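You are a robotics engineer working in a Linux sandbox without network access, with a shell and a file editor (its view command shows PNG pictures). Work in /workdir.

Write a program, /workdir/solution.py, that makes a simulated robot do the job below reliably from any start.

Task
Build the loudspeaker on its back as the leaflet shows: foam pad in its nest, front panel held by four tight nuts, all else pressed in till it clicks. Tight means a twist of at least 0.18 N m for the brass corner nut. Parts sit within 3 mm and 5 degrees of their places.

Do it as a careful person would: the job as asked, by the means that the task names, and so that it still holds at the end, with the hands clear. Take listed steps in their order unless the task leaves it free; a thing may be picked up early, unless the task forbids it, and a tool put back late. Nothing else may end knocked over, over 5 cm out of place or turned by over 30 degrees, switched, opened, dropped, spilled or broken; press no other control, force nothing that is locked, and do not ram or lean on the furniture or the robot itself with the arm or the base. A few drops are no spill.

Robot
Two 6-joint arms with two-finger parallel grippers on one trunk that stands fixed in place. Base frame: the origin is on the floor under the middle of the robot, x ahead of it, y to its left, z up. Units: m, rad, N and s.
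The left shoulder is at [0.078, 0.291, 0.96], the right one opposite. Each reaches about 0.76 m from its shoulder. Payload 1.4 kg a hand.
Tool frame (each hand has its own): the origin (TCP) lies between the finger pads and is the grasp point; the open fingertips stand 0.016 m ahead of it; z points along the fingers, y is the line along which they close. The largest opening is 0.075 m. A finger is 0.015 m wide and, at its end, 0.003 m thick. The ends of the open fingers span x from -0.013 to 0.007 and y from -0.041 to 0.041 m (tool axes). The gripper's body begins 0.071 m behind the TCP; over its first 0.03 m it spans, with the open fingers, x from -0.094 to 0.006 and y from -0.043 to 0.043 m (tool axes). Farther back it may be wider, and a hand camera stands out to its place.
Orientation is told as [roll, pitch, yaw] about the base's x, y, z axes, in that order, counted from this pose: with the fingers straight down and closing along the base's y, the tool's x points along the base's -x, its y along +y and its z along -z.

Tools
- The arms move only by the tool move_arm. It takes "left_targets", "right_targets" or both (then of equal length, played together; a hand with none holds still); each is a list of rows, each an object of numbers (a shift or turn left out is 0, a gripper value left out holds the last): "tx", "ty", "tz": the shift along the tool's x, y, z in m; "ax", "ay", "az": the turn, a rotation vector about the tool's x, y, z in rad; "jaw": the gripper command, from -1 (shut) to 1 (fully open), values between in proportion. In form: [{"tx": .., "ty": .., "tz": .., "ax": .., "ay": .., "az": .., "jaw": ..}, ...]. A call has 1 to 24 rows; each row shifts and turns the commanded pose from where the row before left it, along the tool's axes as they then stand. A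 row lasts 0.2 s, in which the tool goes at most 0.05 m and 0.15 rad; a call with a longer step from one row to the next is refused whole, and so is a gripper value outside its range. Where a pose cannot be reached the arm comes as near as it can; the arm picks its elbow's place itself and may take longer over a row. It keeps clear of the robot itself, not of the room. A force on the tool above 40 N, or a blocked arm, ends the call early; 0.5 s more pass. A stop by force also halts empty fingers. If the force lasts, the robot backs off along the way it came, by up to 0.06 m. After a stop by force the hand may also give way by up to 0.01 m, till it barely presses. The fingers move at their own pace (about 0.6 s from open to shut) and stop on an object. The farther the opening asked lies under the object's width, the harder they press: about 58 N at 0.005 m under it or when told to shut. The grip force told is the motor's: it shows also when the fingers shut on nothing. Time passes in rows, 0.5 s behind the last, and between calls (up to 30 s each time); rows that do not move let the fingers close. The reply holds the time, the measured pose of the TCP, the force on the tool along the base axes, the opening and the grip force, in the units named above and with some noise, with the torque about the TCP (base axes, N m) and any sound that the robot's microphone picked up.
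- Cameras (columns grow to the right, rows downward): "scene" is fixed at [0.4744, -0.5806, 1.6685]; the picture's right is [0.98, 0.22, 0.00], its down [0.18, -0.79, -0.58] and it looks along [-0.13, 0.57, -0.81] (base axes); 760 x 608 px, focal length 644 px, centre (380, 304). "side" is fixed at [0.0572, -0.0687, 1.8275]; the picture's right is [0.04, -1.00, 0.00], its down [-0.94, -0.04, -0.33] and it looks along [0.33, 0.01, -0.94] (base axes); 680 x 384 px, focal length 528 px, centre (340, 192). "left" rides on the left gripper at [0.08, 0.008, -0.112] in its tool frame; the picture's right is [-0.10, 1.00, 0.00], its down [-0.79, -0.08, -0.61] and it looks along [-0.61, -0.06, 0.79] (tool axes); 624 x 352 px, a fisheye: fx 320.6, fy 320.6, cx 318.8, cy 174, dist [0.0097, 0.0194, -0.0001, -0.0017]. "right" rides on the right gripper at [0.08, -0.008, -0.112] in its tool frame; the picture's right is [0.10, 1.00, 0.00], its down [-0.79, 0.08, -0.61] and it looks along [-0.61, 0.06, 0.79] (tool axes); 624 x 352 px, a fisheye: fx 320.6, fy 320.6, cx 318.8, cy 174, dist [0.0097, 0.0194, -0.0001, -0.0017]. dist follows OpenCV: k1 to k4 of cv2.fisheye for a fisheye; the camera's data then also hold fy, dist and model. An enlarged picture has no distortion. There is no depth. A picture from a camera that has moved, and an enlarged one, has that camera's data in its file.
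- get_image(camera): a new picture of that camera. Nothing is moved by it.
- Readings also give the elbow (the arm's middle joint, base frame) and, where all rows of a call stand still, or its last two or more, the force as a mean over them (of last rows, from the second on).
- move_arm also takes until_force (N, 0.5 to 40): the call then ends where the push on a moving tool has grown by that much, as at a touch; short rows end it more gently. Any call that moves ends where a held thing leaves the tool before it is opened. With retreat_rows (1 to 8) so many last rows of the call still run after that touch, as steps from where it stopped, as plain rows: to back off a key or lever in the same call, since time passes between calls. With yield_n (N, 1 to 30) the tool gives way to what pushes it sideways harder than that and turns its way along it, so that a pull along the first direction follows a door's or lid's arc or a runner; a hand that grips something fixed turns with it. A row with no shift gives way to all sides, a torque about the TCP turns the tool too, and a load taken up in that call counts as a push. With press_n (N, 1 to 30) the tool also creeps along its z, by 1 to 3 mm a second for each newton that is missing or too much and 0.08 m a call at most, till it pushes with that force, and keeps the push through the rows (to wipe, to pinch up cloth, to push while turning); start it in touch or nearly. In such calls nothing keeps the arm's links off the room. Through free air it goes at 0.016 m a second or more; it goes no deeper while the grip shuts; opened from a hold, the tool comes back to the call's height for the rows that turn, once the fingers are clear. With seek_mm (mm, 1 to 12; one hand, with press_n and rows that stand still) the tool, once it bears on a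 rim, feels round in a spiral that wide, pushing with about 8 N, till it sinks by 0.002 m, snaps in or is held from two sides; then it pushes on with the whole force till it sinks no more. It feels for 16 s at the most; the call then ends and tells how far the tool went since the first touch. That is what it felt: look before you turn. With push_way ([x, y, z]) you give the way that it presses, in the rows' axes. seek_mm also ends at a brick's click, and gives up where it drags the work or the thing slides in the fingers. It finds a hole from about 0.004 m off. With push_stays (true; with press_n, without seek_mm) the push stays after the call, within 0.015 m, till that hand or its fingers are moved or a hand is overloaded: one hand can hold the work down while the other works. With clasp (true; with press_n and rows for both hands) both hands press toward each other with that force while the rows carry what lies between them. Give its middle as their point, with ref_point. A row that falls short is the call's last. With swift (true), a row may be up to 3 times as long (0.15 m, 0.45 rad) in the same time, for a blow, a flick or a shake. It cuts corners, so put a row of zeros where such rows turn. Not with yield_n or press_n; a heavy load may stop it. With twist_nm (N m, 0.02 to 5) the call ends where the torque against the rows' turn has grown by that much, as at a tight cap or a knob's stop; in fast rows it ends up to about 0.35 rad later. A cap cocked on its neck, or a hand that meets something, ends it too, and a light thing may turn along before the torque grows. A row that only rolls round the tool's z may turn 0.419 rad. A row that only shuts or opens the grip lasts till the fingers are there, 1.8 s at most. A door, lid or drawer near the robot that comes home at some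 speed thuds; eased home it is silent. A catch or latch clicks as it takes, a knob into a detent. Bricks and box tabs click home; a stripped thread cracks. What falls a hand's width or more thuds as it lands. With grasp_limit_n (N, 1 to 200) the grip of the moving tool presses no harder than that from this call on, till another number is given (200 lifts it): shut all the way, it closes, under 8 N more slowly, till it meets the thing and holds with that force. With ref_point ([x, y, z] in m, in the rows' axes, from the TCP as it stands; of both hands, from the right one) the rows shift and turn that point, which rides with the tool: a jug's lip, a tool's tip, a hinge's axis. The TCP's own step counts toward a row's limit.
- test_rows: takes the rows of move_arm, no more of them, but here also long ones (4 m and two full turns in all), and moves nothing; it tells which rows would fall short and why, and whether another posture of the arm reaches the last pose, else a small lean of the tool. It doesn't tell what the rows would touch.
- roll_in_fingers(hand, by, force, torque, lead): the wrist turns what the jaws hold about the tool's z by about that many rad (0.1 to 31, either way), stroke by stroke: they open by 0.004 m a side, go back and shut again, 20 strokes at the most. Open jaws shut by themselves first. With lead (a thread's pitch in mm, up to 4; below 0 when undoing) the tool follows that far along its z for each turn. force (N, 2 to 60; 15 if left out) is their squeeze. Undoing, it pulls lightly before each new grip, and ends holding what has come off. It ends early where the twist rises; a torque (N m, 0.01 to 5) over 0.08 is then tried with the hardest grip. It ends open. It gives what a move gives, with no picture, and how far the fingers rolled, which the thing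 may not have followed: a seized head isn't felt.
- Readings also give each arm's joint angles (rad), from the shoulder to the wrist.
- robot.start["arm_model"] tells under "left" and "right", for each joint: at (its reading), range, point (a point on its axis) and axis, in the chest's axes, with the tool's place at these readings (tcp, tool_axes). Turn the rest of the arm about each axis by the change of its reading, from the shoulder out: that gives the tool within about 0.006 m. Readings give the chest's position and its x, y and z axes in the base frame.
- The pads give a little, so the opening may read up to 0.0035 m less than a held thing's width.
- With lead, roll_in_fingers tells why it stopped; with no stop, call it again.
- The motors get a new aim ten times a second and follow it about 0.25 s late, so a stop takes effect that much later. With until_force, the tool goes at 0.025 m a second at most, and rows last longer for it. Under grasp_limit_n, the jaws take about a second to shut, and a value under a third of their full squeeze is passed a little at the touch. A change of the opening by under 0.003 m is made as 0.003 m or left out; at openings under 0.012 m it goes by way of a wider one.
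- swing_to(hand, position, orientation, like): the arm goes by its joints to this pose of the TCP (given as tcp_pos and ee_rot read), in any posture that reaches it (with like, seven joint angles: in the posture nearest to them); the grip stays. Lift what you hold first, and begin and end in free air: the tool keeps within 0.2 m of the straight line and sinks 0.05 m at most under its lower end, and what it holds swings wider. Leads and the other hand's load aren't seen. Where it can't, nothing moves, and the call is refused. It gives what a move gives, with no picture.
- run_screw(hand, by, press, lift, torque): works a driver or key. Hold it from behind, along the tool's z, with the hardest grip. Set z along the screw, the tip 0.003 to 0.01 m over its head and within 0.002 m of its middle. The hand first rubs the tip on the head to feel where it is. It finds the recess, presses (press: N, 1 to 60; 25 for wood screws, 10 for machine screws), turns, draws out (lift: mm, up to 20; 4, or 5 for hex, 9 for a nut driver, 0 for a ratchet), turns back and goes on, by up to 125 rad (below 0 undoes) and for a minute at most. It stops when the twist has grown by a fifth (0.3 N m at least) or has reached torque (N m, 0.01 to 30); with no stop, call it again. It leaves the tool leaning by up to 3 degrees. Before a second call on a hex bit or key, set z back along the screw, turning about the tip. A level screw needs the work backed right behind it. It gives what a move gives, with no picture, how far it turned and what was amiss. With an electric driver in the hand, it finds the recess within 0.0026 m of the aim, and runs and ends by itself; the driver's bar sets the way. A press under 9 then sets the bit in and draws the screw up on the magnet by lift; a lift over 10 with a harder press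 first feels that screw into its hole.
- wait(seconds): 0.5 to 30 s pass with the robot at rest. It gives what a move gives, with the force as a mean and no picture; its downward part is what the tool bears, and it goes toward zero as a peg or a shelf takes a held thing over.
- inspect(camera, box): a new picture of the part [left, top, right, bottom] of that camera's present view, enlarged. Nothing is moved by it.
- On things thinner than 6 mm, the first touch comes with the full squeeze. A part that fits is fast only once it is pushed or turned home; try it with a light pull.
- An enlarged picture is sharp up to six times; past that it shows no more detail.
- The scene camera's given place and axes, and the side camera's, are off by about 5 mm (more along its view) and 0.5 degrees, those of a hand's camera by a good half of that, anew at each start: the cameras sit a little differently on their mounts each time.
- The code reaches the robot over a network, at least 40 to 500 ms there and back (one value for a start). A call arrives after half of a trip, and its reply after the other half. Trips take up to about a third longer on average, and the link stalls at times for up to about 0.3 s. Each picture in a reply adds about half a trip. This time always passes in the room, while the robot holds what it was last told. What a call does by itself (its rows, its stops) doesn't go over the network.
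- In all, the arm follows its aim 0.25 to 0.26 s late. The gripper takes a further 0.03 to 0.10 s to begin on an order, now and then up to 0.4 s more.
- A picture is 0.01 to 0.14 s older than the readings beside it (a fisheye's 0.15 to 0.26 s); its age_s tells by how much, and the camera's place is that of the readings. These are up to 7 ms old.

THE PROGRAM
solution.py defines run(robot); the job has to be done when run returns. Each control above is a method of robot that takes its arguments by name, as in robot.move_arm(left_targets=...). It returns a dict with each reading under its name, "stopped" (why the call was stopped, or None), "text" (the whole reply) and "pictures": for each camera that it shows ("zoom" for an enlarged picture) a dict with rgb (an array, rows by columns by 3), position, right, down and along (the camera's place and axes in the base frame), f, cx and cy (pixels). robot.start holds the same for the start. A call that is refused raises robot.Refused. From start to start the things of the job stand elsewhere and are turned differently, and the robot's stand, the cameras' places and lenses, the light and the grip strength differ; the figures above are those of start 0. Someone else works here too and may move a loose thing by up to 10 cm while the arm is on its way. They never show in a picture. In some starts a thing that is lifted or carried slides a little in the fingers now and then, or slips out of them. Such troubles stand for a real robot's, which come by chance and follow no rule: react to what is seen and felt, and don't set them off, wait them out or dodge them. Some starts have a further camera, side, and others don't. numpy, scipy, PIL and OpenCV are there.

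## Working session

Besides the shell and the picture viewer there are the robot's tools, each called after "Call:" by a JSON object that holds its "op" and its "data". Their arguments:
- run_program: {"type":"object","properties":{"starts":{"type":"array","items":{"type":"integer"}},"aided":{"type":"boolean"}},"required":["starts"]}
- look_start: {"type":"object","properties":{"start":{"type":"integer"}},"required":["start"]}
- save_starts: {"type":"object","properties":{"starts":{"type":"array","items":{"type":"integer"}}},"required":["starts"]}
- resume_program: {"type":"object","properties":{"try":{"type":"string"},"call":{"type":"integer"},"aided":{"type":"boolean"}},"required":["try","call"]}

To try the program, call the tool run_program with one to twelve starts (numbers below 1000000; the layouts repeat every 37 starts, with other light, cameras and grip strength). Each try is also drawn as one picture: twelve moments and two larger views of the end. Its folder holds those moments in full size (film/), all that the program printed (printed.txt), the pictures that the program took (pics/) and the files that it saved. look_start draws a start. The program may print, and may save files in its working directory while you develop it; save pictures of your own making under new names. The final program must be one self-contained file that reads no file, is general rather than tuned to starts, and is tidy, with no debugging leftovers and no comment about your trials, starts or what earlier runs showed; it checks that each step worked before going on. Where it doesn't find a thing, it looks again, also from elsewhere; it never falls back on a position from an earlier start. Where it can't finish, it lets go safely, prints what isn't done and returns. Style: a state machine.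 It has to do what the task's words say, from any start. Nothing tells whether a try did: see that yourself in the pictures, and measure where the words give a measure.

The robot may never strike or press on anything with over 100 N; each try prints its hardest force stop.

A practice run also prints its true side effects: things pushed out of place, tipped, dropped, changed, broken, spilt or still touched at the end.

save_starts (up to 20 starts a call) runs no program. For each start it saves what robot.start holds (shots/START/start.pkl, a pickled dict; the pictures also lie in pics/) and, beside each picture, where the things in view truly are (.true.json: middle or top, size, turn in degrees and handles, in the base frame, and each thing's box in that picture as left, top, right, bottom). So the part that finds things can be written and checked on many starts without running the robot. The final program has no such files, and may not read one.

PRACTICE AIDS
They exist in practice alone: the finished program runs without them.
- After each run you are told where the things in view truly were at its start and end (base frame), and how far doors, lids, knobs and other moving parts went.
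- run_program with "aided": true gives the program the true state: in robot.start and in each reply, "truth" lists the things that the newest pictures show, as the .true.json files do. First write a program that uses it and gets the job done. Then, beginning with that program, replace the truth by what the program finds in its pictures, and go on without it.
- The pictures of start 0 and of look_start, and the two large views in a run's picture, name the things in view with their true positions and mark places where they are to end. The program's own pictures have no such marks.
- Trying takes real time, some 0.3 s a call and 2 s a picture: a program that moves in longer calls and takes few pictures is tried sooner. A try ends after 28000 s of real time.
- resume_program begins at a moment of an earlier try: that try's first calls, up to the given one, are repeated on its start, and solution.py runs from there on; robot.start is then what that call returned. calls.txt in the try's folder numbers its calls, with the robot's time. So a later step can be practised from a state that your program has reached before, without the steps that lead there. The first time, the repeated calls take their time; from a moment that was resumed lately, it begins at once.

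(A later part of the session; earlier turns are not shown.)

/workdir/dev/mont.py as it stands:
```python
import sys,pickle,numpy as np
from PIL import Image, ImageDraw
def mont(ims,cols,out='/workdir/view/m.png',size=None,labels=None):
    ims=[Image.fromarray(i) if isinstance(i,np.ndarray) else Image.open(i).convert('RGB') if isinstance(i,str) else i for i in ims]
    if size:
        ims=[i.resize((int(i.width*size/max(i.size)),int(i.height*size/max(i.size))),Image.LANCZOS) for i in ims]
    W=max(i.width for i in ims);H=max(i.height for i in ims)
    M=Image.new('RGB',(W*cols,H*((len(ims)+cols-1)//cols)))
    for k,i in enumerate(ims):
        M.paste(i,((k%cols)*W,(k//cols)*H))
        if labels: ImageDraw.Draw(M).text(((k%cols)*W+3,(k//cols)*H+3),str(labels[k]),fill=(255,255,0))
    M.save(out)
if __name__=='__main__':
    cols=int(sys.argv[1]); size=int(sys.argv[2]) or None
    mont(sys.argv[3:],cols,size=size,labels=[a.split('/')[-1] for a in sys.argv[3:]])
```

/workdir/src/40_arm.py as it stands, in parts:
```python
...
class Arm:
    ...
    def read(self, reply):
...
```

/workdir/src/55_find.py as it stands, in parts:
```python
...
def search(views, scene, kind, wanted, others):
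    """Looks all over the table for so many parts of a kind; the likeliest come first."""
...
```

```bash
cd /workdir && sed -n '112,146p;208,263p;470,530p' runs/028_start4/log.txt | grep -v "trim\|jaw\|back\|^SCREW\|^TIGHT" | cut -c1-150 | sed 's/stopped in row//; s/the commanded.*//; s/lag.*//; s/err \[[^]]*\]//; s/\(cabinet [^ ]*\) \[[^]]*\] \[[^]]*\]/\1/; s/(left hand): //; s/the torque grew by the amount asked/TQ/; s/the held thing left the tool/LEFT/' | head -90
```

```text
   turn 0.15 -164/0/0 [1.5 1.1 6.2] w 22.1 F [ 2.5 -2.7  0.3] Mz 0.0 
      ! 160  13 TQ; 
   turn 0.15 -82/-1/-0 [-0.3 7.5 5.8] w 22.6 F [0.8 1.  1. ] Mz -0.04 
   cabinet 0.61/201 total [-1.2 1.2 -5.3] #24
   nut 0.49 height 0.5  y-90 t0 at [-97.0 -56.0 99.5] #25
      ! 170  22 TQ; 
   turn 0.33 -78/0/-0 [-0.2 -1.8 6.2] w 20.3 F [ 0.1 -1.3  2.7] Mz 0.09 
   turn 0.33 -83/-1/-0 [-1.7 1.8 7.1] w 20.5 F [ 1.8 -2.4  1.2] Mz -0.1 
   cabinet 0.65/189 total [0.7 1.5 -72.7] #26
   nut 0.46 height 0.1  y-111 t0 at [-101.0 -50.0 99.5] #27
      ! 184  11 LEFT; 
   turn 0.15 -79/4/0 [7.3 -16.4 8.4] w 16.4 F [ 0.  -0.6 -0.1] Mz -0.04 
   cabinet 0.61/197 total [0.2 2.3 -76.5] #28
   nut 0.45 height 0.4  y-111 t0 at [-101.0 -49.0 99.5] #29
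      ! 194  12 TQ; 
   turn 0.33 -53/-2/-0 [-3.7 7.9 7.2] w 20.5 F [ 0.3  0.4 -2.3] Mz 0.04 
      ! 202  10 TQ; 
   turn 0.33 -53/0/0 [2.7 0.5 7.7] w 20.3 F [-1.2 -0.2 -0.3] Mz 0.0 
LOOK nut c205 t472
   see nut r -16/-11/1 0.04 moved [0.0 0.0 0.0] 0.0deg tilt 7  y-90 t0 #30
   see nut r 44/-0/1 0.01 moved [0.0 0.0 0.0] 0.0deg tilt 7  y-90 t0 #31
   turn 0.15 -132/-0/-0 [2.0 2.0 7.4] w 22.4 F [3.1 0.3 0.3] Mz 0.01 
      ! 301  14 TQ; 
   turn 0.15 -85/-1/-1 [0.4 3.2 6.2] w 20.8 F [0.6 1.4 0.3] Mz -0.05 
   cabinet 0.62/273 total [1.5 2.9 -141.2] #45
   nut 0.46 height 0.6  y117 t0 at [104.0 43.0 100.5] #46
   turn 0.33 -50/0/-0 [-0.6 -0.5 5.4] w 21.3 F [ 2.9 -2.9  0.6] Mz 0.05 
   cabinet 0.63/271 total [1.5 3.1 -141.1] #47
   nut 0.47 height 0.3  y73 t0 at [104.0 42.0 100.5] #48
   turn 0.15 -134/1/0 [-0.5 -0.1 7.5] w 21.6 F [ 2.9 -3.1  0.4] Mz 0.0 
      ! 322  13 LEFT; 
   turn 0.15 -82/3/1 [5.8 -16.1 6.4] w 14.6 F [-0.3 -0.2  0. ] Mz -0.04 
   cabinet 0.62/270 total [1.2 3.4 -139.3] #49
   nut 0.44 height 0.2  y-28 t0 at [104.0 43.0 99.5] #50
   turn 0.33 -47/0/-0 [-0.5 -1.6 6.9] w 21.6 F [ 1.9 -1.8  2.6] Mz 0.54 
   cabinet 0.61/265 total [1.2 4.3 -158.5] #51
   nut 0.44 height 0.3  y-53 t0 at [104.0 41.0 99.5] #52
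      ! 341  11 LEFT; 
   turn 0.15 -51/3/0 [11.6 -9.9 7.1] w 14.0 F [-0.2 -0.5  0.3] Mz -0.07 
   cabinet 0.61/269 total [0.5 5.2 -154.4] #53
   nut 0.47 height 0.0  y-53 t0 at [105.0 42.0 99.5] #54
   turn 0.33 -47/1/0 [1.7 -2.6 6.5] w 21.6 F [ 3.4 -2.8  1.3] Mz 0.62 
   cabinet 0.63/265 total [0.6 5.4 -157.2] #55
   nut 0.46 height 0.1  y-54 t0 at [105.0 41.0 99.5] #56
      ! 365  11 LEFT; 
   turn 0.15 -51/3/0 [12.7 -9.9 7.1] w 16.4 F [-0.6 -0.4  0. ] Mz -0.01 
   cabinet 0.62/270 total [0.2 5.9 -154.8] #57
   nut 0.46 height 0.0  y-54 t0 at [105.0 41.0 99.5] #58
      ! 378  22 TQ; 
   turn 0.33 -41/1/-0 [2.1 -1.5 6.0] w 20.5 F [-1.1  0.  -0.3] Mz 0.11 
      ! 386  21 TQ; 
   turn 0.33 -42/1/-0 [1.7 -1.3 8.6] w 20.5 F [0.2 0.7 0.3] Mz 0.04 
LOOK nut c389 t906
   see nut r -0/-10/2 0.56 moved [-0.8 0.2 4.2] 2.3deg tilt 0  y-90 t0 #59
   turn 0.19 -64/2/-1 [5.6 -13.0 5.1] w 15.1 F [ 1.5 -1.2  1.8] Mz 0.08 
   cabinet 0.64/220 total [-1.2 15.4 -248.3] #111
   nut 0.55 height -0.2  y-114 t0 at [81.0 -79.0 99.5] #112
      ! 682  22 (right hand): TQ; 
   turn 0.33 25/-0/0 [-3.5 -1.5 11.0] w 20.3 F [-1.8  0.9 -0.7] Mz 0.02 
   turn 0.33 21/1/0 [2.1 -0.3 7.0] w 20.3 F [-0.3  0.8 -2.8] Mz 0.67 
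   cabinet 0.62/219 total [3.3 20.6 -309.5] #113
   nut 0.49 height -1.1  y-134 t0 at [74.0 -84.0 99.5] #114
      ! 699  16 (right hand): LEFT; 
   turn 0.19 -51/2/-1 [10.8 -13.1 6.1] w 14.6 F [ 0.2 -0.3  0.3] Mz 0.01 
   cabinet 0.68/225 total [3.7 19.7 -317.9] #115
   nut 0.50 height -0.7  y-134 t0 at [74.0 -84.0 99.5] #116
   turn 0.33 18/0/1 [-2.5 0.9 6.7] w 21.1 F [2.2 3.9 0.5] Mz 0.02 
   cabinet 0.72/202 total [16.1 34.6 -524.2] #117
   nut 0.51 height -1.0  y-147 t0 at [55.0 -97.0 99.5] #118
      ! 721  4 (right hand): TQ; 
   turn 0.19 135/-1/0 [1.7 -3.5 8.7] w 22.4 F [2.5 2.6 2.3] Mz -0.02 
   cabinet 0.70/213 total [15.6 34.7 -525.8] #119
   nut 0.58 height -0.6  y-147 t0 at [56.0 -98.0 99.5] #120
   turn 0.33 17/-0/-0 [-2.6 -4.0 6.8] w 20.8 F [3.5 3.  0.7] Mz -0.03 
   cabinet 0.65/222 total [12.4 33.0 -586.2] #121
   nut 0.48 height -0.6  y-151 t0 at [49.0 -101.0 99.5] #122
      ! 741  17 (right hand): LEFT; 
   turn 0.19 -57/3/-1 [7.0 -13.7 6.1] w 14.6 F [-1.  -0.5 -0.3] Mz -0.02 
   cabinet 0.64/227 total [13.0 34.1 -591.6] #123
   nut 0.56 height -0.4  y-152 t0 at [49.0 -101.0 99.5] #124
   turn 0.33 19/0/0 [0.1 -1.4 6.9] w 21.6 F [ 1.3  1.1 -0.6] Mz 0.24 
   cabinet 0.55/263 total [11.0 34.3 -615.3] #125
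   nut 0.54 height -0.5  y-154 t0 at [47.0 -103.0 99.5] #126
      ! 763  4 (right hand): TQ; 
   turn 0.19 125/0/1 [-1.3 -0.9 8.7] w 22.4 F [-0.2  3.5  3.3] Mz -0.08 
   cabinet 0.56/273 total [10.2 37.8 -614.8] #127
   nut 0.55 height -0.0  y-154 t0 at [47.0 -103.0 99.5] #128
      ! 777  22 (right hand): TQ; 
   turn 0.33 21/2/0 [7.5 -0.5 8.6] w 0.0 F [-1.  -0.6 -0.1] Mz -0.02 
```

```bash
cd /workdir && python3 - <<'E'
import re
for s in (3,4,5):
    L=open(f'runs/028_start{s}/log.txt').read().split('\n'); on=False; out=[]
    for l in L:
        if l.startswith('INSERT nut'): on=True; out=[f's{s} '+l.split()[2]]; continue
        if on and re.match(r'[A-Z]',l): on=False; print(' '.join(out)[:900]); continue
        if not on: continue
        w=l.strip()
        if w.startswith('held'): out.append('H'+w.split()[1]+re.search(r'err (\[.*?\]) y\S+ (t\d+)',w).group(2))
        elif w.startswith('cabinet'): out.append('C'+w.split()[1][:4]+re.search(r'(\[.*?\])',w).group(1))
        elif w.startswith('trim'): out.append(w.split()[1]+re.search(r'-> (\[.*?\])',w).group(1))
        elif w.startswith('lower'): out.append('L'+w[6:]+'\n    ')
        elif w.startswith('rub'): m=re.search(r'-> \[(\S+) (\S+) (\S+)\] Fz (\S+)',w); out.append('%s,%s,%.0f|%.0f'%(m[1],m[2],float(m[3]),float(m[4])))
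        elif w.startswith('in '): out.append('IN')
        elif 'TROUBLE' in w: out.append(w[:40])
E
```

```text
s3 c131 H0.57t0 C0.69[-1.1 -0.4 0.5] H0.49t0 C0.71[-0.5 0.3 0.8] -46/0/0[1.3 0.6 5.1] L[-0.2 -0.6 10.4]
     -0.4,-0.4,10|2 1.6,2.8,10|1 1.5,1.3,10|2 0.0,1.8,10|3 0.6,0.8,10|4 -0.3,1.8,10|5 1.7,-0.4,10|6 -7.8,-3.4,11|4 -4.8,-1.9,10|4 -1.7,0.8,10|5 -1.7,0.4,10|7 5.5,5.8,10|4 -1.7,-0.7,10|4 -0.1,0.2,10|5 -1.4,4.2,11|0 -1.3,2.2,10|9 -0.4,3.8,10|8 -2.0,2.5,10|6 -0.3,3.0,10|8 -1.2,1.7,10|8 -1.6,1.6,10|5 0.1,2.8,10|6 -2.8,2.8,11|4 -3.0,-0.8,10|8 TROUBLE Trouble('the nut does not go in'
s3 c169 H0.49t0 C0.69[-0.8 0.1 0.3] H0.45t0 C0.70[0.6 -1.4 0.4] -46/1/-0[-0.5 0.2 4.3] L[-1.1 -0.5 10.9]
     -1.7,0.1,11|3 -1.1,-0.1,11|4 -0.9,-0.4,11|6 2.0,1.3,10|4 -1.5,-0.8,9|-0 1.3,-0.3,8|1 IN
s4 c113 H0.59t0 C0.59[-0.9 -0.6 -0.4] H0.60t1 C0.59[-0.7 0.1 -0.0] -30/1/0[0.4 0.9 5.3] L[0.3 -0.9 6.9]
     IN
s4 c238 H0.62t1 C0.66[4.2 -8.1 -0.3] H0.66t0 C0.66[0.6 0.3 0.0] -34/21/0[0.8 -0.5 3.0] L[1.1 -0.6 11.6]
     0.5,-0.9,12|2 0.8,0.4,11|4 0.4,-1.4,12|3 -0.1,-0.3,11|5 -1.0,-1.5,11|2 2.5,0.4,12|1 1.6,-0.7,12|4 -0.7,-0.3,11|6 4.5,0.8,12|2 2.5,-1.0,11|3 1.1,-0.5,11|4 -0.0,3.3,11|5 -0.5,-0.7,11|1 0.6,0.8,11|3 -2.4,1.5,6|1 IN
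s4 c406 H0.47t2 C0.72[3.4 16.2 0.6] H0.62t3 C0.68[-0.5 -0.1 0.5] TROUBLE OutOfReach("a pose is out of the
s4 c443 H0.43t1 C0.78[2.5 -0.1 -0.3] H0.41t0 C0.82[-0.1 -0.0 -0.2] 167/-6/-0[0.9 1.9 2.7] L[0.8 2.5 13.9]
     -3.5,-5.1,11|-0 -1.5,-1.3,11|-1 2.1,1.3,12|-0 0.5,0.9,11|4 0.6,0.6,11|3 0.6,-4.4,11|0 0.1,-3.1,11|3 -0.9,-2.2,10|2 4.4,6.2,12|0 0.8,3.2,11|3 -0.7,-9.2,12|-0 -1.0,-7.2,11|4 -0.9,-5.5,11|4 4.1,8.0,12|-0 0.7,4.1,11|3 -0.4,-12.6,12|3 -3.0,-16.2,6|2 IN
s4 c503 H0.52t1 C0.79[0.4 -0.5 -0.1] H0.43t1 C0.79[0.1 0.3 -0.3] -119/1/0[1.1 -1.1 3.9] L[0.0 -0.1 8.5]
     -0.4,1.3,8|1 0.2,0.1,8|3 IN
s4 c587 H0.58t2 C0.74[-0.9 0.2 1.2] H0.53t2 C0.71[0.0 -0.4 0.8] -56/5/2[-6.1 2.1 -1.6] L[-7.0 3.7 10.5]
     -6.2,2.5,10|9 -5.8,2.5,10|8 -5.1,1.8,10|9 -3.7,0.8,10|9 -4.6,2.0,10|7 -4.5,2.0,10|8 -4.7,2.6,10|9 -3.5,0.3,9|10 -4.5,2.5,10|8 -4.3,2.0,10|9 -3.2,1.2,10|9 -2.5,2.0,9|10 -3.6,1.5,10|7 -2.4,1.3,10|8 -3.4,2.6,10|7 -0.2,-2.3,7|4 IN
s5 c100 H0.41t1 C0.73[-0.6 -1.2 0.2] H0.38t0 C0.74[0.8 -1.0 0.2] 151/-0/-0[0.3 0.5 5.1] L[-1.2 -0.6 8.6]
     -0.5,0.0,6|1 INTraceback (most recent call last):
  File "<stdin>", line 10, in <module>
AttributeError: 'NoneType' object has no attribute 'group'
```

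```bash
cd /workdir && python3 dev/mont.py 2 560 runs/028_start5/my014_held.jpg runs/028_start5/my015_cab.jpg $(ls runs/028_start4/my0*held.jpg | sed -n 6p) $(ls runs/028_start4/my0*held.jpg | sed -n 6p | sed 's/my0\([0-9]*\)_held/\1/' | awk -F/ '{printf "runs/028_start4/my%03d_cab.jpg", $3+1}'); sed -n 95,301p src/20_vision.py
```

```text
                near, far = near.max(1), far.min(1)
            else:
                o, flat = eye[:2] - a[:2], (d[:, :2] ** 2).sum(1)
                mid = -d[:, :2] @ o
                half = np.sqrt(np.maximum(mid * mid - flat * (o @ o - (b[0] + grow) ** 2), 0))
                near, far = np.maximum(near[:, 2], (mid - half) / flat), np.minimum(far[:, 2], (mid + half) / flat)
            near, far = np.maximum(near, 0), np.minimum(far, 1)
            hit = near < far
            for x, y, r in holes:
                hit &= np.maximum(*[np.linalg.norm(eye[:2] + t[:, None] * d[:, :2] - (x, y), axis=1)
                                    for t in (near, far)]) > r - grow
            hidden |= hit
        return hidden


class View:
    """A pinhole picture with its camera's pose; `free` marks the pixels that the hands do not cover."""

    def __init__(self, picture):
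        self.rgb = np.asarray(picture["rgb"])
        self.f, self.centre = picture["f"], np.array([picture["cx"], picture["cy"]]) - 0.5
        u, _, vt = np.linalg.svd(np.array([picture["right"], picture["down"], picture["along"]]).T)
        self.T = pose(u @ vt, picture["position"])
        self.free = np.ones(self.rgb.shape[:2], np.uint8)
        self.blurred = {}

    @property
    def eye(self):
        return self.T[:3, 3]

    def project(self, points):
        c = (np.asarray(points) - self.eye) @ self.T[:3, :3]
        return c[..., :2] / np.maximum(c[..., 2:], 1e-4) * self.f + self.centre

    def shows(self, points, rim=4):
        pixels = self.project(points)
        inside = (pixels > rim).all(-1) & (pixels < np.array(self.free.shape[::-1]) - rim - 1).all(-1)
        inside &= (points - self.eye) @ self.T[:3, 2] > 0.02
        inside[inside] = self.free[tuple(pixels[inside].round().astype(int).T[::-1])] > 0
        return inside

    def cover(self, hulls):
        for hull in hulls:
            if ((hull - self.eye) @ self.T[:3, 2] > 0.005).all():
                corners = np.clip(self.project(hull), -9000, 9000).round().astype(np.int32)
                cv2.fillConvexPoly(self.free, cv2.convexHull(corners), 0)

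    def cut(self, middle, radius, pitch=0.0):
        """The part of the view round a point, with pixels no finer than `pitch` m there."""
        size = np.array(self.free.shape[::-1])
        pixels = self.project(middle + radius * np.vstack([around(8), Z / 2, -Z / 2]))
        low = np.clip(pixels.min(0) - 8, 0, size - 16).astype(int)
        high = np.clip(pixels.max(0) + 8, low + 16, size).astype(int)
        part, window = copy(self), np.s_[low[1]:high[1], low[0]:high[0]]
        part.rgb, part.free, part.centre, part.blurred = self.rgb[window], self.free[window], self.centre - low, {}
        scale = np.linalg.norm(middle - self.eye) / max(self.f * pitch, 1e-9)
        if scale < 1:
            part.rgb = cv2.resize(part.rgb, None, fx=scale, fy=scale, interpolation=cv2.INTER_AREA)
            part.free = cv2.resize(part.free, None, fx=scale, fy=scale, interpolation=cv2.INTER_NEAREST)
            part.f, part.centre = self.f * scale, (part.centre + 0.5) * scale - 0.5
        return part

    def level(self, k):
        if k not in self.blurred:
            self.blurred[k] = cv2.GaussianBlur(self.rgb.astype(np.float32), (0, 0), 0.8 * k)
        return self.blurred[k]


def sampled(image, pixels, mode=cv2.INTER_LINEAR):
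    return cv2.remap(image, pixels.astype(np.float32), None, mode, borderMode=cv2.BORDER_REPLICATE)


def clear_of(eye, points, parts, blockers):
    """Which of the points can be seen from the eye, given the parts they lie on and other things round about."""
    seen = np.ones(len(points), bool)
    for things, grow in ((parts, -0.25 * MM), (blockers, 1.5 * MM)):
        for shape, T in [part for part in things if part[0].solids]:
            rays, centre = unit(points - eye), moved(T, shape.ball[0]) - eye
            index = np.flatnonzero(seen & (centre @ centre - (rays @ centre) ** 2 < shape.ball[1] ** 2))
            if len(index):
                back = inv(T)
                seen[index] = ~shape.hides(moved(back, eye), moved(back, points[index]), grow)
    return seen


def unhidden(view, points, parts, blockers):
    seen = view.shows(points)
    seen[seen] = clear_of(view.eye, points[seen], parts, blockers)
    return seen


def outlines(view, parts, spacing):
    """Points and tangents along the parts' outlines, so many pixels apart."""
    found = [shape.outline(moved(inv(T), view.eye), spacing / min(view.f, 700)) for shape, T in parts]
    return (np.vstack([moved(T, points) for (points, _), (_, T) in zip(found, parts)]),
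            np.vstack([tangents @ T[:3, :3].T for (_, tangents), (_, T) in zip(found, parts)]))


def outline_in(view, parts, blockers, pivot, spacing=7):
    """Visible outline points: their pixels, tangents and normals, and how a twist about the pivot shifts them."""
    points, tangents = outlines(view, parts, spacing)
    seen = unhidden(view, points, parts, blockers)
    points, tangents = points[seen], tangents[seen]
    pixels, c = view.project(points), (points - view.eye) @ view.T[:3, :3]
    along = unit(view.project(points + 1e-4 * tangents) - pixels)
    across = along[:, ::-1] * [-1, 1]
    slope = (np.c_[across, -(across * c[:, :2]).sum(1) / c[:, 2]] * view.f / c[:, 2:]) @ view.T[:3, :3].T
    return pixels, along, across, np.c_[slope, np.cross(points - pivot, slope)], points


def edges_across(view, pixels, along, across, k, reach):
    """Strength (0 to 1) and place of the picture's edges across each outline point, in steps of k pixels."""
    line = pixels[:, None] + (np.arange(-reach - 1, reach + 2) * k)[None, :, None] * across[:, None]
    taps = [sampled(view.level(k), line + a * k * along[:, None]) for a in (-2, 0, 2)]
    colour = sum(taps) / 3
    step = np.linalg.norm(colour[:, 2:] - colour[:, :-2], axis=2)
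    drift = np.linalg.norm(taps[2] - taps[0], axis=2)[:, 1:-1] / 2
    light = gaussian_filter1d(np.linalg.norm(colour, axis=2), 3, axis=1)[:, 1:-1]
    contrast = np.maximum(step - drift, 0) / (light + 60)
    left, mid, right = step[:, :-2], step[:, 1:-1], step[:, 2:]
    peak = np.pad((mid >= left) & (mid > right), ((0, 0), (1, 1)))
    between = np.pad(np.clip((left - right) / np.minimum(2 * (left - 2 * mid + right), -1e-6), -0.5, 0.5), ((0, 0), (1, 1)))
    peak &= (contrast > 0.02) & (sampled(view.free, line[:, 1:-1], cv2.INTER_NEAREST) > 0)
    return peak * contrast ** 2 / (contrast ** 2 + 0.07 ** 2), between + np.arange(-reach, reach + 1)


EDGE_TRUST = 0.15


def settle(J, strength, place, x, spent, widths):
    """Least squares on the linearised outline, each point drawn to the edges near it; x counts in spreads."""
    for width in widths:
        miss = place - (J @ x)[:, None]
        pull = strength * np.exp(-0.5 * (miss / width) ** 2)
        total = pull.sum(1)
        weight = total / (total + 0.15) * EDGE_TRUST / width ** 2
        mean = (pull * miss).sum(1) / np.maximum(total, 1e-9)
        x = x + np.linalg.solve(J.T @ (J * weight[:, None]) + np.eye(len(x)), J.T @ (weight * mean) - x - spent)
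    hits = (strength * np.exp(-0.5 * ((place - (J @ x)[:, None]) / 1.2) ** 2)).max(1)
    return x, hits, weight


def promising(J, strength, reach):
    """A few different twists that lay much of the outline on edges, by random search."""
    soft = gaussian_filter1d(maximum_filter1d(strength, 3, axis=1), 1.2, axis=1)
    soft[:, [0, -1]] = 0
    tries = RNG.normal(size=(2000, J.shape[1])) * RNG.uniform(0.4, 1.3, (2000, 1))
    for scatter in (0.25, 0.1, 0):
        worth = soft[np.arange(len(J)), np.clip((tries @ J.T + reach + 0.5).astype(int), 0, 2 * reach)].sum(1)
        tries = tries[np.argsort(0.5 * (tries ** 2).sum(1) - EDGE_TRUST * worth)[:40]]
        if scatter:
            tries = np.vstack([tries] + [tries + RNG.normal(size=tries.shape) * scatter for _ in range(25)])
    starts = [np.zeros(J.shape[1])]
    for x in tries:
        if len(starts) < 7 and all(np.abs(J @ (x - other)).mean() > 1.5 for other in starts):
            starts.append(x)
    return starts


def spreads(shifts=(), turns=()):
    """The twists that a fit may use, one column for each, as large as is usual."""
    return np.array([np.r_[s, 0, 0, 0] for s in shifts] + [np.r_[0, 0, 0, w] for w in turns], float).T


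Fit = namedtuple("Fit", "move score count information")


def fit(views, parts, pivot, twists, blockers=(), search=True):
    """Moves the parts together about the pivot, till their outlines lie on the edges in the pictures."""
    move, spent, spans = np.eye(4), np.zeros(twists.shape[1]), None
    for turn_no in range(6):
        now, centre = [(shape, move @ T) for shape, T in parts], moved(move, pivot)
        seen = [outline_in(view, now, blockers, centre) for view in views]
        if sum(len(o[0]) for o in seen) < 10:
            return Fit(np.eye(4), 0.0, 0, np.zeros((6, 6)))
        if spans is None:
            spans = [2.5 * np.percentile(np.linalg.norm(o[3] @ twists, axis=1), 75) if search and len(o[0]) else 6
                     for o in seen]
        steps = [int(np.clip(np.ceil(span / 24), 1, 6)) for span in spans]
        reach = int(np.clip(max(span / k for span, k in zip(spans, steps)) * 1.3 + 3, 7, 40))
        found = [edges_across(view, *o[:3], k, reach) + (o[3] / k,) for view, o, k in zip(views, seen, steps) if len(o[0])]
        strength, place, slopes = (np.vstack(column) for column in zip(*found))
        J = slopes @ twists
        starts = promising(J, strength, reach) if search and turn_no == 0 else [0 * spent]
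        widths = (3, 2.5, 2, 1.5, 1.2, 1, 1) if turn_no < 2 else (1.5, 1.2, 1, 1, 0.8, 0.8)
        x, hits, weight = max((settle(J, strength, place, x, spent, widths) for x in starts),
                              key=lambda s: 2 * EDGE_TRUST * s[1].sum() - 0.5 * ((s[0] + spent) ** 2).sum())
        spent, twist = spent + x, twists @ x
        move = pose(turn(twist[3:]), centre + twist[:3]) @ shift(-centre) @ move
        if turn_no and max(steps) == 1 and np.abs(J @ x).max() < 0.5:
            break
        spans = [min(span / 2.5, 8 * k) for span, k in zip(spans, steps)]
    return Fit(move, float(hits.mean()), len(hits), slopes.T @ (slopes * weight[:, None]))


def fit_hard(views, parts, pivot, twists, blockers=(), enough=0.68, tries=45):
    """As fit, but begins anew from other places till the outlines lie well."""
    best = fit(views, parts, pivot, twists, blockers)
    for attempt in range(tries):
        if best.score > enough:
            break
        twist = twists @ RNG.normal(size=twists.shape[1])
        start = pose(turn(twist[3:]), pivot + twist[:3]) @ shift(-pivot) if attempt % 3 else best.move
        found = fit(views, [(shape, start @ T) for shape, T in parts], pivot, twists, blockers)
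        if found.score > best.score and found.count > best.count / 2:
            best = found._replace(move=found.move @ start)
    return best
```

View /workdir/view/m.png

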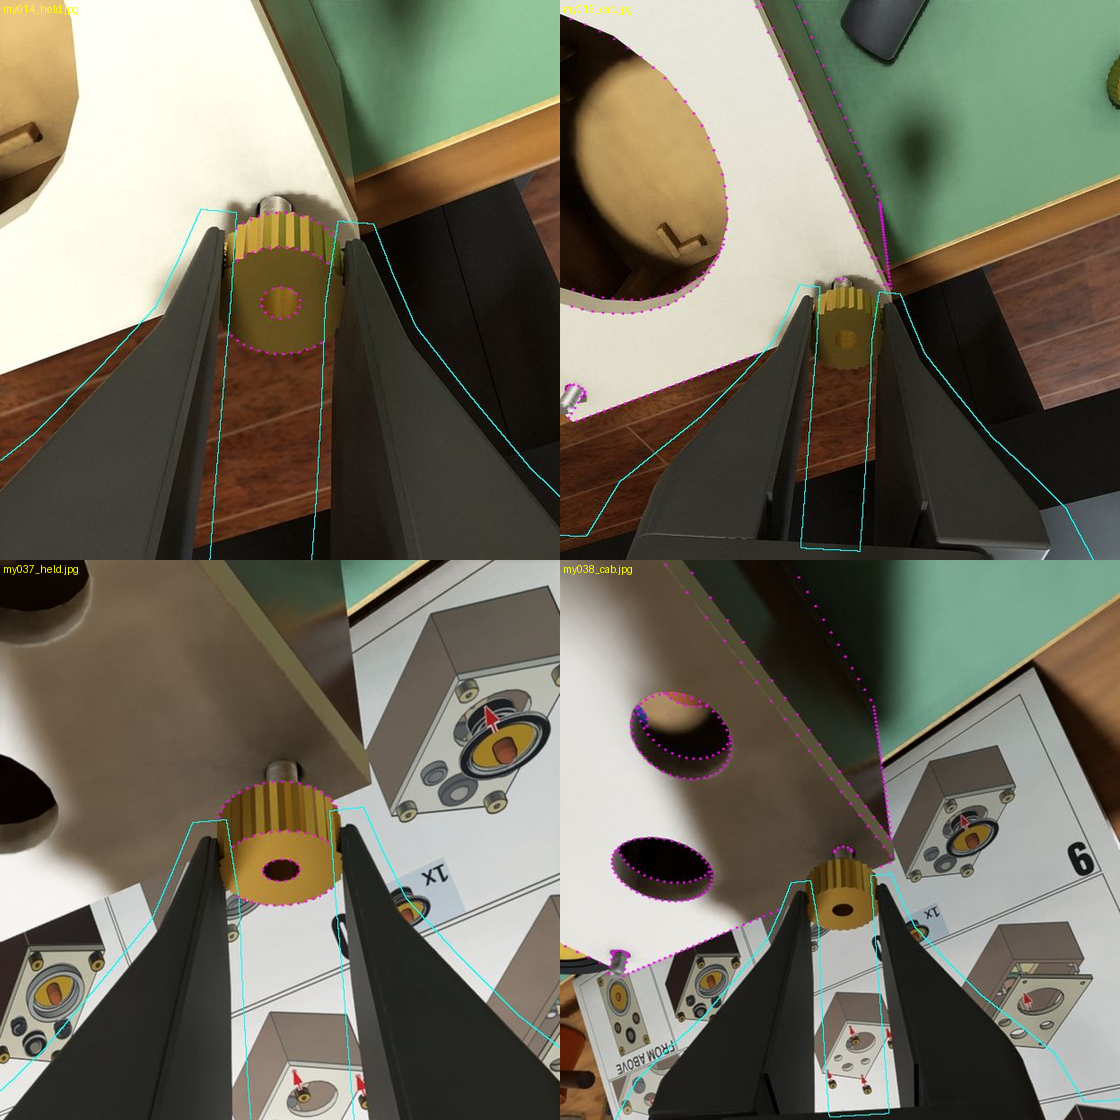

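```bash
cd /workdir && cat dev/ed.py && grep -n "def track" -A22 src/55_find.py && grep -n "def refine" -A16 src/55_find.py && grep -n "def heading_of" -A6 src/10_math.py && grep -n "def leaning" -A8 src/10_math.py
```

```text
import glob
def sub(prefix,old,new):
    f=glob.glob('/workdir/src/%s*.py'%prefix)[0] if prefix[0].isdigit() else prefix; s=open(f).read()
    assert s.count(old)==1,(f,s.count(old),old[:60]); open(f,'w').write(s.replace(old,new))
def between(prefix,a,b,new):
    f=glob.glob('/workdir/src/%s*.py'%prefix)[0] if prefix[0].isdigit() else prefix; s=open(f).read()
    assert s.count(a)==1,(f,s.count(a),a); i=s.index(a); j=s.index(b,i+1) if b else len(s); open(f,'w').write(s[:i]+new+s[j:])
122:def track(view, thing, blockers, pivot, shifts, turns):
123-    """Fits a part that may have moved by these spreads (one in each row) or, if that fits plainly better, by more."""
124-    part = view.cut(thing.middle, thing.kind.size + 0.025)
125-    near, far = (fit([part], [thing.part], pivot, spreads(scale * shifts, scale * turns), blockers) for scale in (1, 4))
126-    found, scale = (far, 4) if far.score > near.score + 0.05 and far.count > 0.8 * near.count else (near, 1)
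127-    # A part's apparent size tells its distance only roughly, so what was known before counts along the line of sight.
128-    sight, firmness = thing.middle - view.eye, np.linalg.inv(scale ** 2 * shifts.T @ shifts)
129-    step = moved(found.move, pivot) - pivot
130-    back = sight @ firmness @ step / (sight @ firmness @ sight + (thing.kind.size / OUTLINE_ERROR) ** 2)
131-    return Sighting(shift(-back * sight) @ found.move @ thing.T, found.score if found.count > 15 else 0.0)
132-
133-
134-def silver_end(view, capacitor, blockers):
135-    """Evidence that the capacitor's top end is the silver one (above 0) or the plain blue one (below 0)."""
136-    evidence = 0.0
137-    for sign, z in ((1, 32), (-1, 0)):
138-        points = moved(capacitor.T, (np.vstack([2 * around(4), 4 * around(8)]) + z * Z) * MM)
139-        facing = sign * capacitor.T[:3, 2] @ unit(view.eye - points.mean(0))
140-        if facing > 0.5 and unhidden(view, points, [], blockers).mean() > 0.9:
141-            blue = np.median(hue(sampled(view.level(1), view.project(points)[None]))[..., 1])
142-            evidence += sign * facing * np.clip((0.18 - blue) / 0.15, -1, 1)
143-    return evidence
144-
114:def refine(views, kind, T, blockers, size, lift=0.0007, tilt=0.01):
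115-    """Fits a part near a pose, within about these spreads."""
116-    middle = moved(T, kind.middle)
117-    twists = spreads(np.diag([size, size, lift]), np.diag([tilt, tilt, min(size / kind.reach, 0.15)]))
118-    found = fit([view.cut(middle, kind.size + 4 * size + 0.004) for view in views], [(kind.shape, T)], middle, twists, blockers)
119-    return Sighting(found.move @ T, found.score if found.count > 20 else 0.0)
120-
121-
122-def track(view, thing, blockers, pivot, shifts, turns):
123-    """Fits a part that may have moved by these spreads (one in each row) or, if that fits plainly better, by more."""
124-    part = view.cut(thing.middle, thing.kind.size + 0.025)
125-    near, far = (fit([part], [thing.part], pivot, spreads(scale * shifts, scale * turns), blockers) for scale in (1, 4))
126-    found, scale = (far, 4) if far.score > near.score + 0.05 and far.count > 0.8 * near.count else (near, 1)
127-    # A part's apparent size tells its distance only roughly, so what was known before counts along the line of sight.
128-    sight, firmness = thing.middle - view.eye, np.linalg.inv(scale ** 2 * shifts.T @ shifts)
129-    step = moved(found.move, pivot) - pivot
130-    back = sight @ firmness @ step / (sight @ firmness @ sight + (thing.kind.size / OUTLINE_ERROR) ** 2)
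102:def heading_of(T, near):
103-    """The heading of a hand, counted within half a turn of another."""
104-    return near + wrap(np.arctan2(-T[0, 1], T[1, 1]) - near)
105-
106-
107-def tilt_of(T):
108-    return np.arccos(np.clip(T[2, 2], -1, 1))
129:def leaning(heading, lean, bank=0.0):
130-    """Tool axes with the fingers leaning by `lean` from straight down towards `heading`."""
131-    heading, lean, bank = np.broadcast_arrays(heading, lean, bank)
132-    return (turn(np.multiply.outer(heading, Z)) @ turn(np.multiply.outer(-lean, Y))
133-            @ turn(np.multiply.outer(bank, X)) @ FINGERS_DOWN)
```

```bash
cd /workdir && ls -la --time-style=full-iso src | cut -c30-100 && grep -n "thread_on\|def tighten\|Press" src/*.py | head; ls runs | tail -2
```

```text
6 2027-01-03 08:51:24.728475943 +0000 .
6 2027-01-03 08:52:25.196859186 +0000 ..
7 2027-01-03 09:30:06.913583268 +0000 10_math.py
1 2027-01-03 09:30:14.464032108 +0000 20_vision.py
3 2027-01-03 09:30:06.914157908 +0000 30_models.py
2 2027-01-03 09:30:06.914532178 +0000 40_arm.py
2 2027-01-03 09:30:06.914823409 +0000 50_scene.py
4 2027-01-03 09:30:06.915147359 +0000 55_find.py
7 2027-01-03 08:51:24.743353743 +0000 60_plan.py
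2 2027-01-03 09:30:06.916406880 +0000 65_bench.py
7 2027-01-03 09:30:06.916322340 +0000 70_builder.py
3 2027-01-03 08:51:24.728856636 +0000 90_main.py
src/50_scene.py:6:Press = namedtuple("Press", "point opening")
src/50_scene.py:37:        self.press = press and Press(np.array(press[0]) * MM, press[1] * MM)
src/70_builder.py:259:        """Presses the part home with the fingertips."""
src/70_builder.py:327:    def tighten(self):
028_start9
029_start8
```

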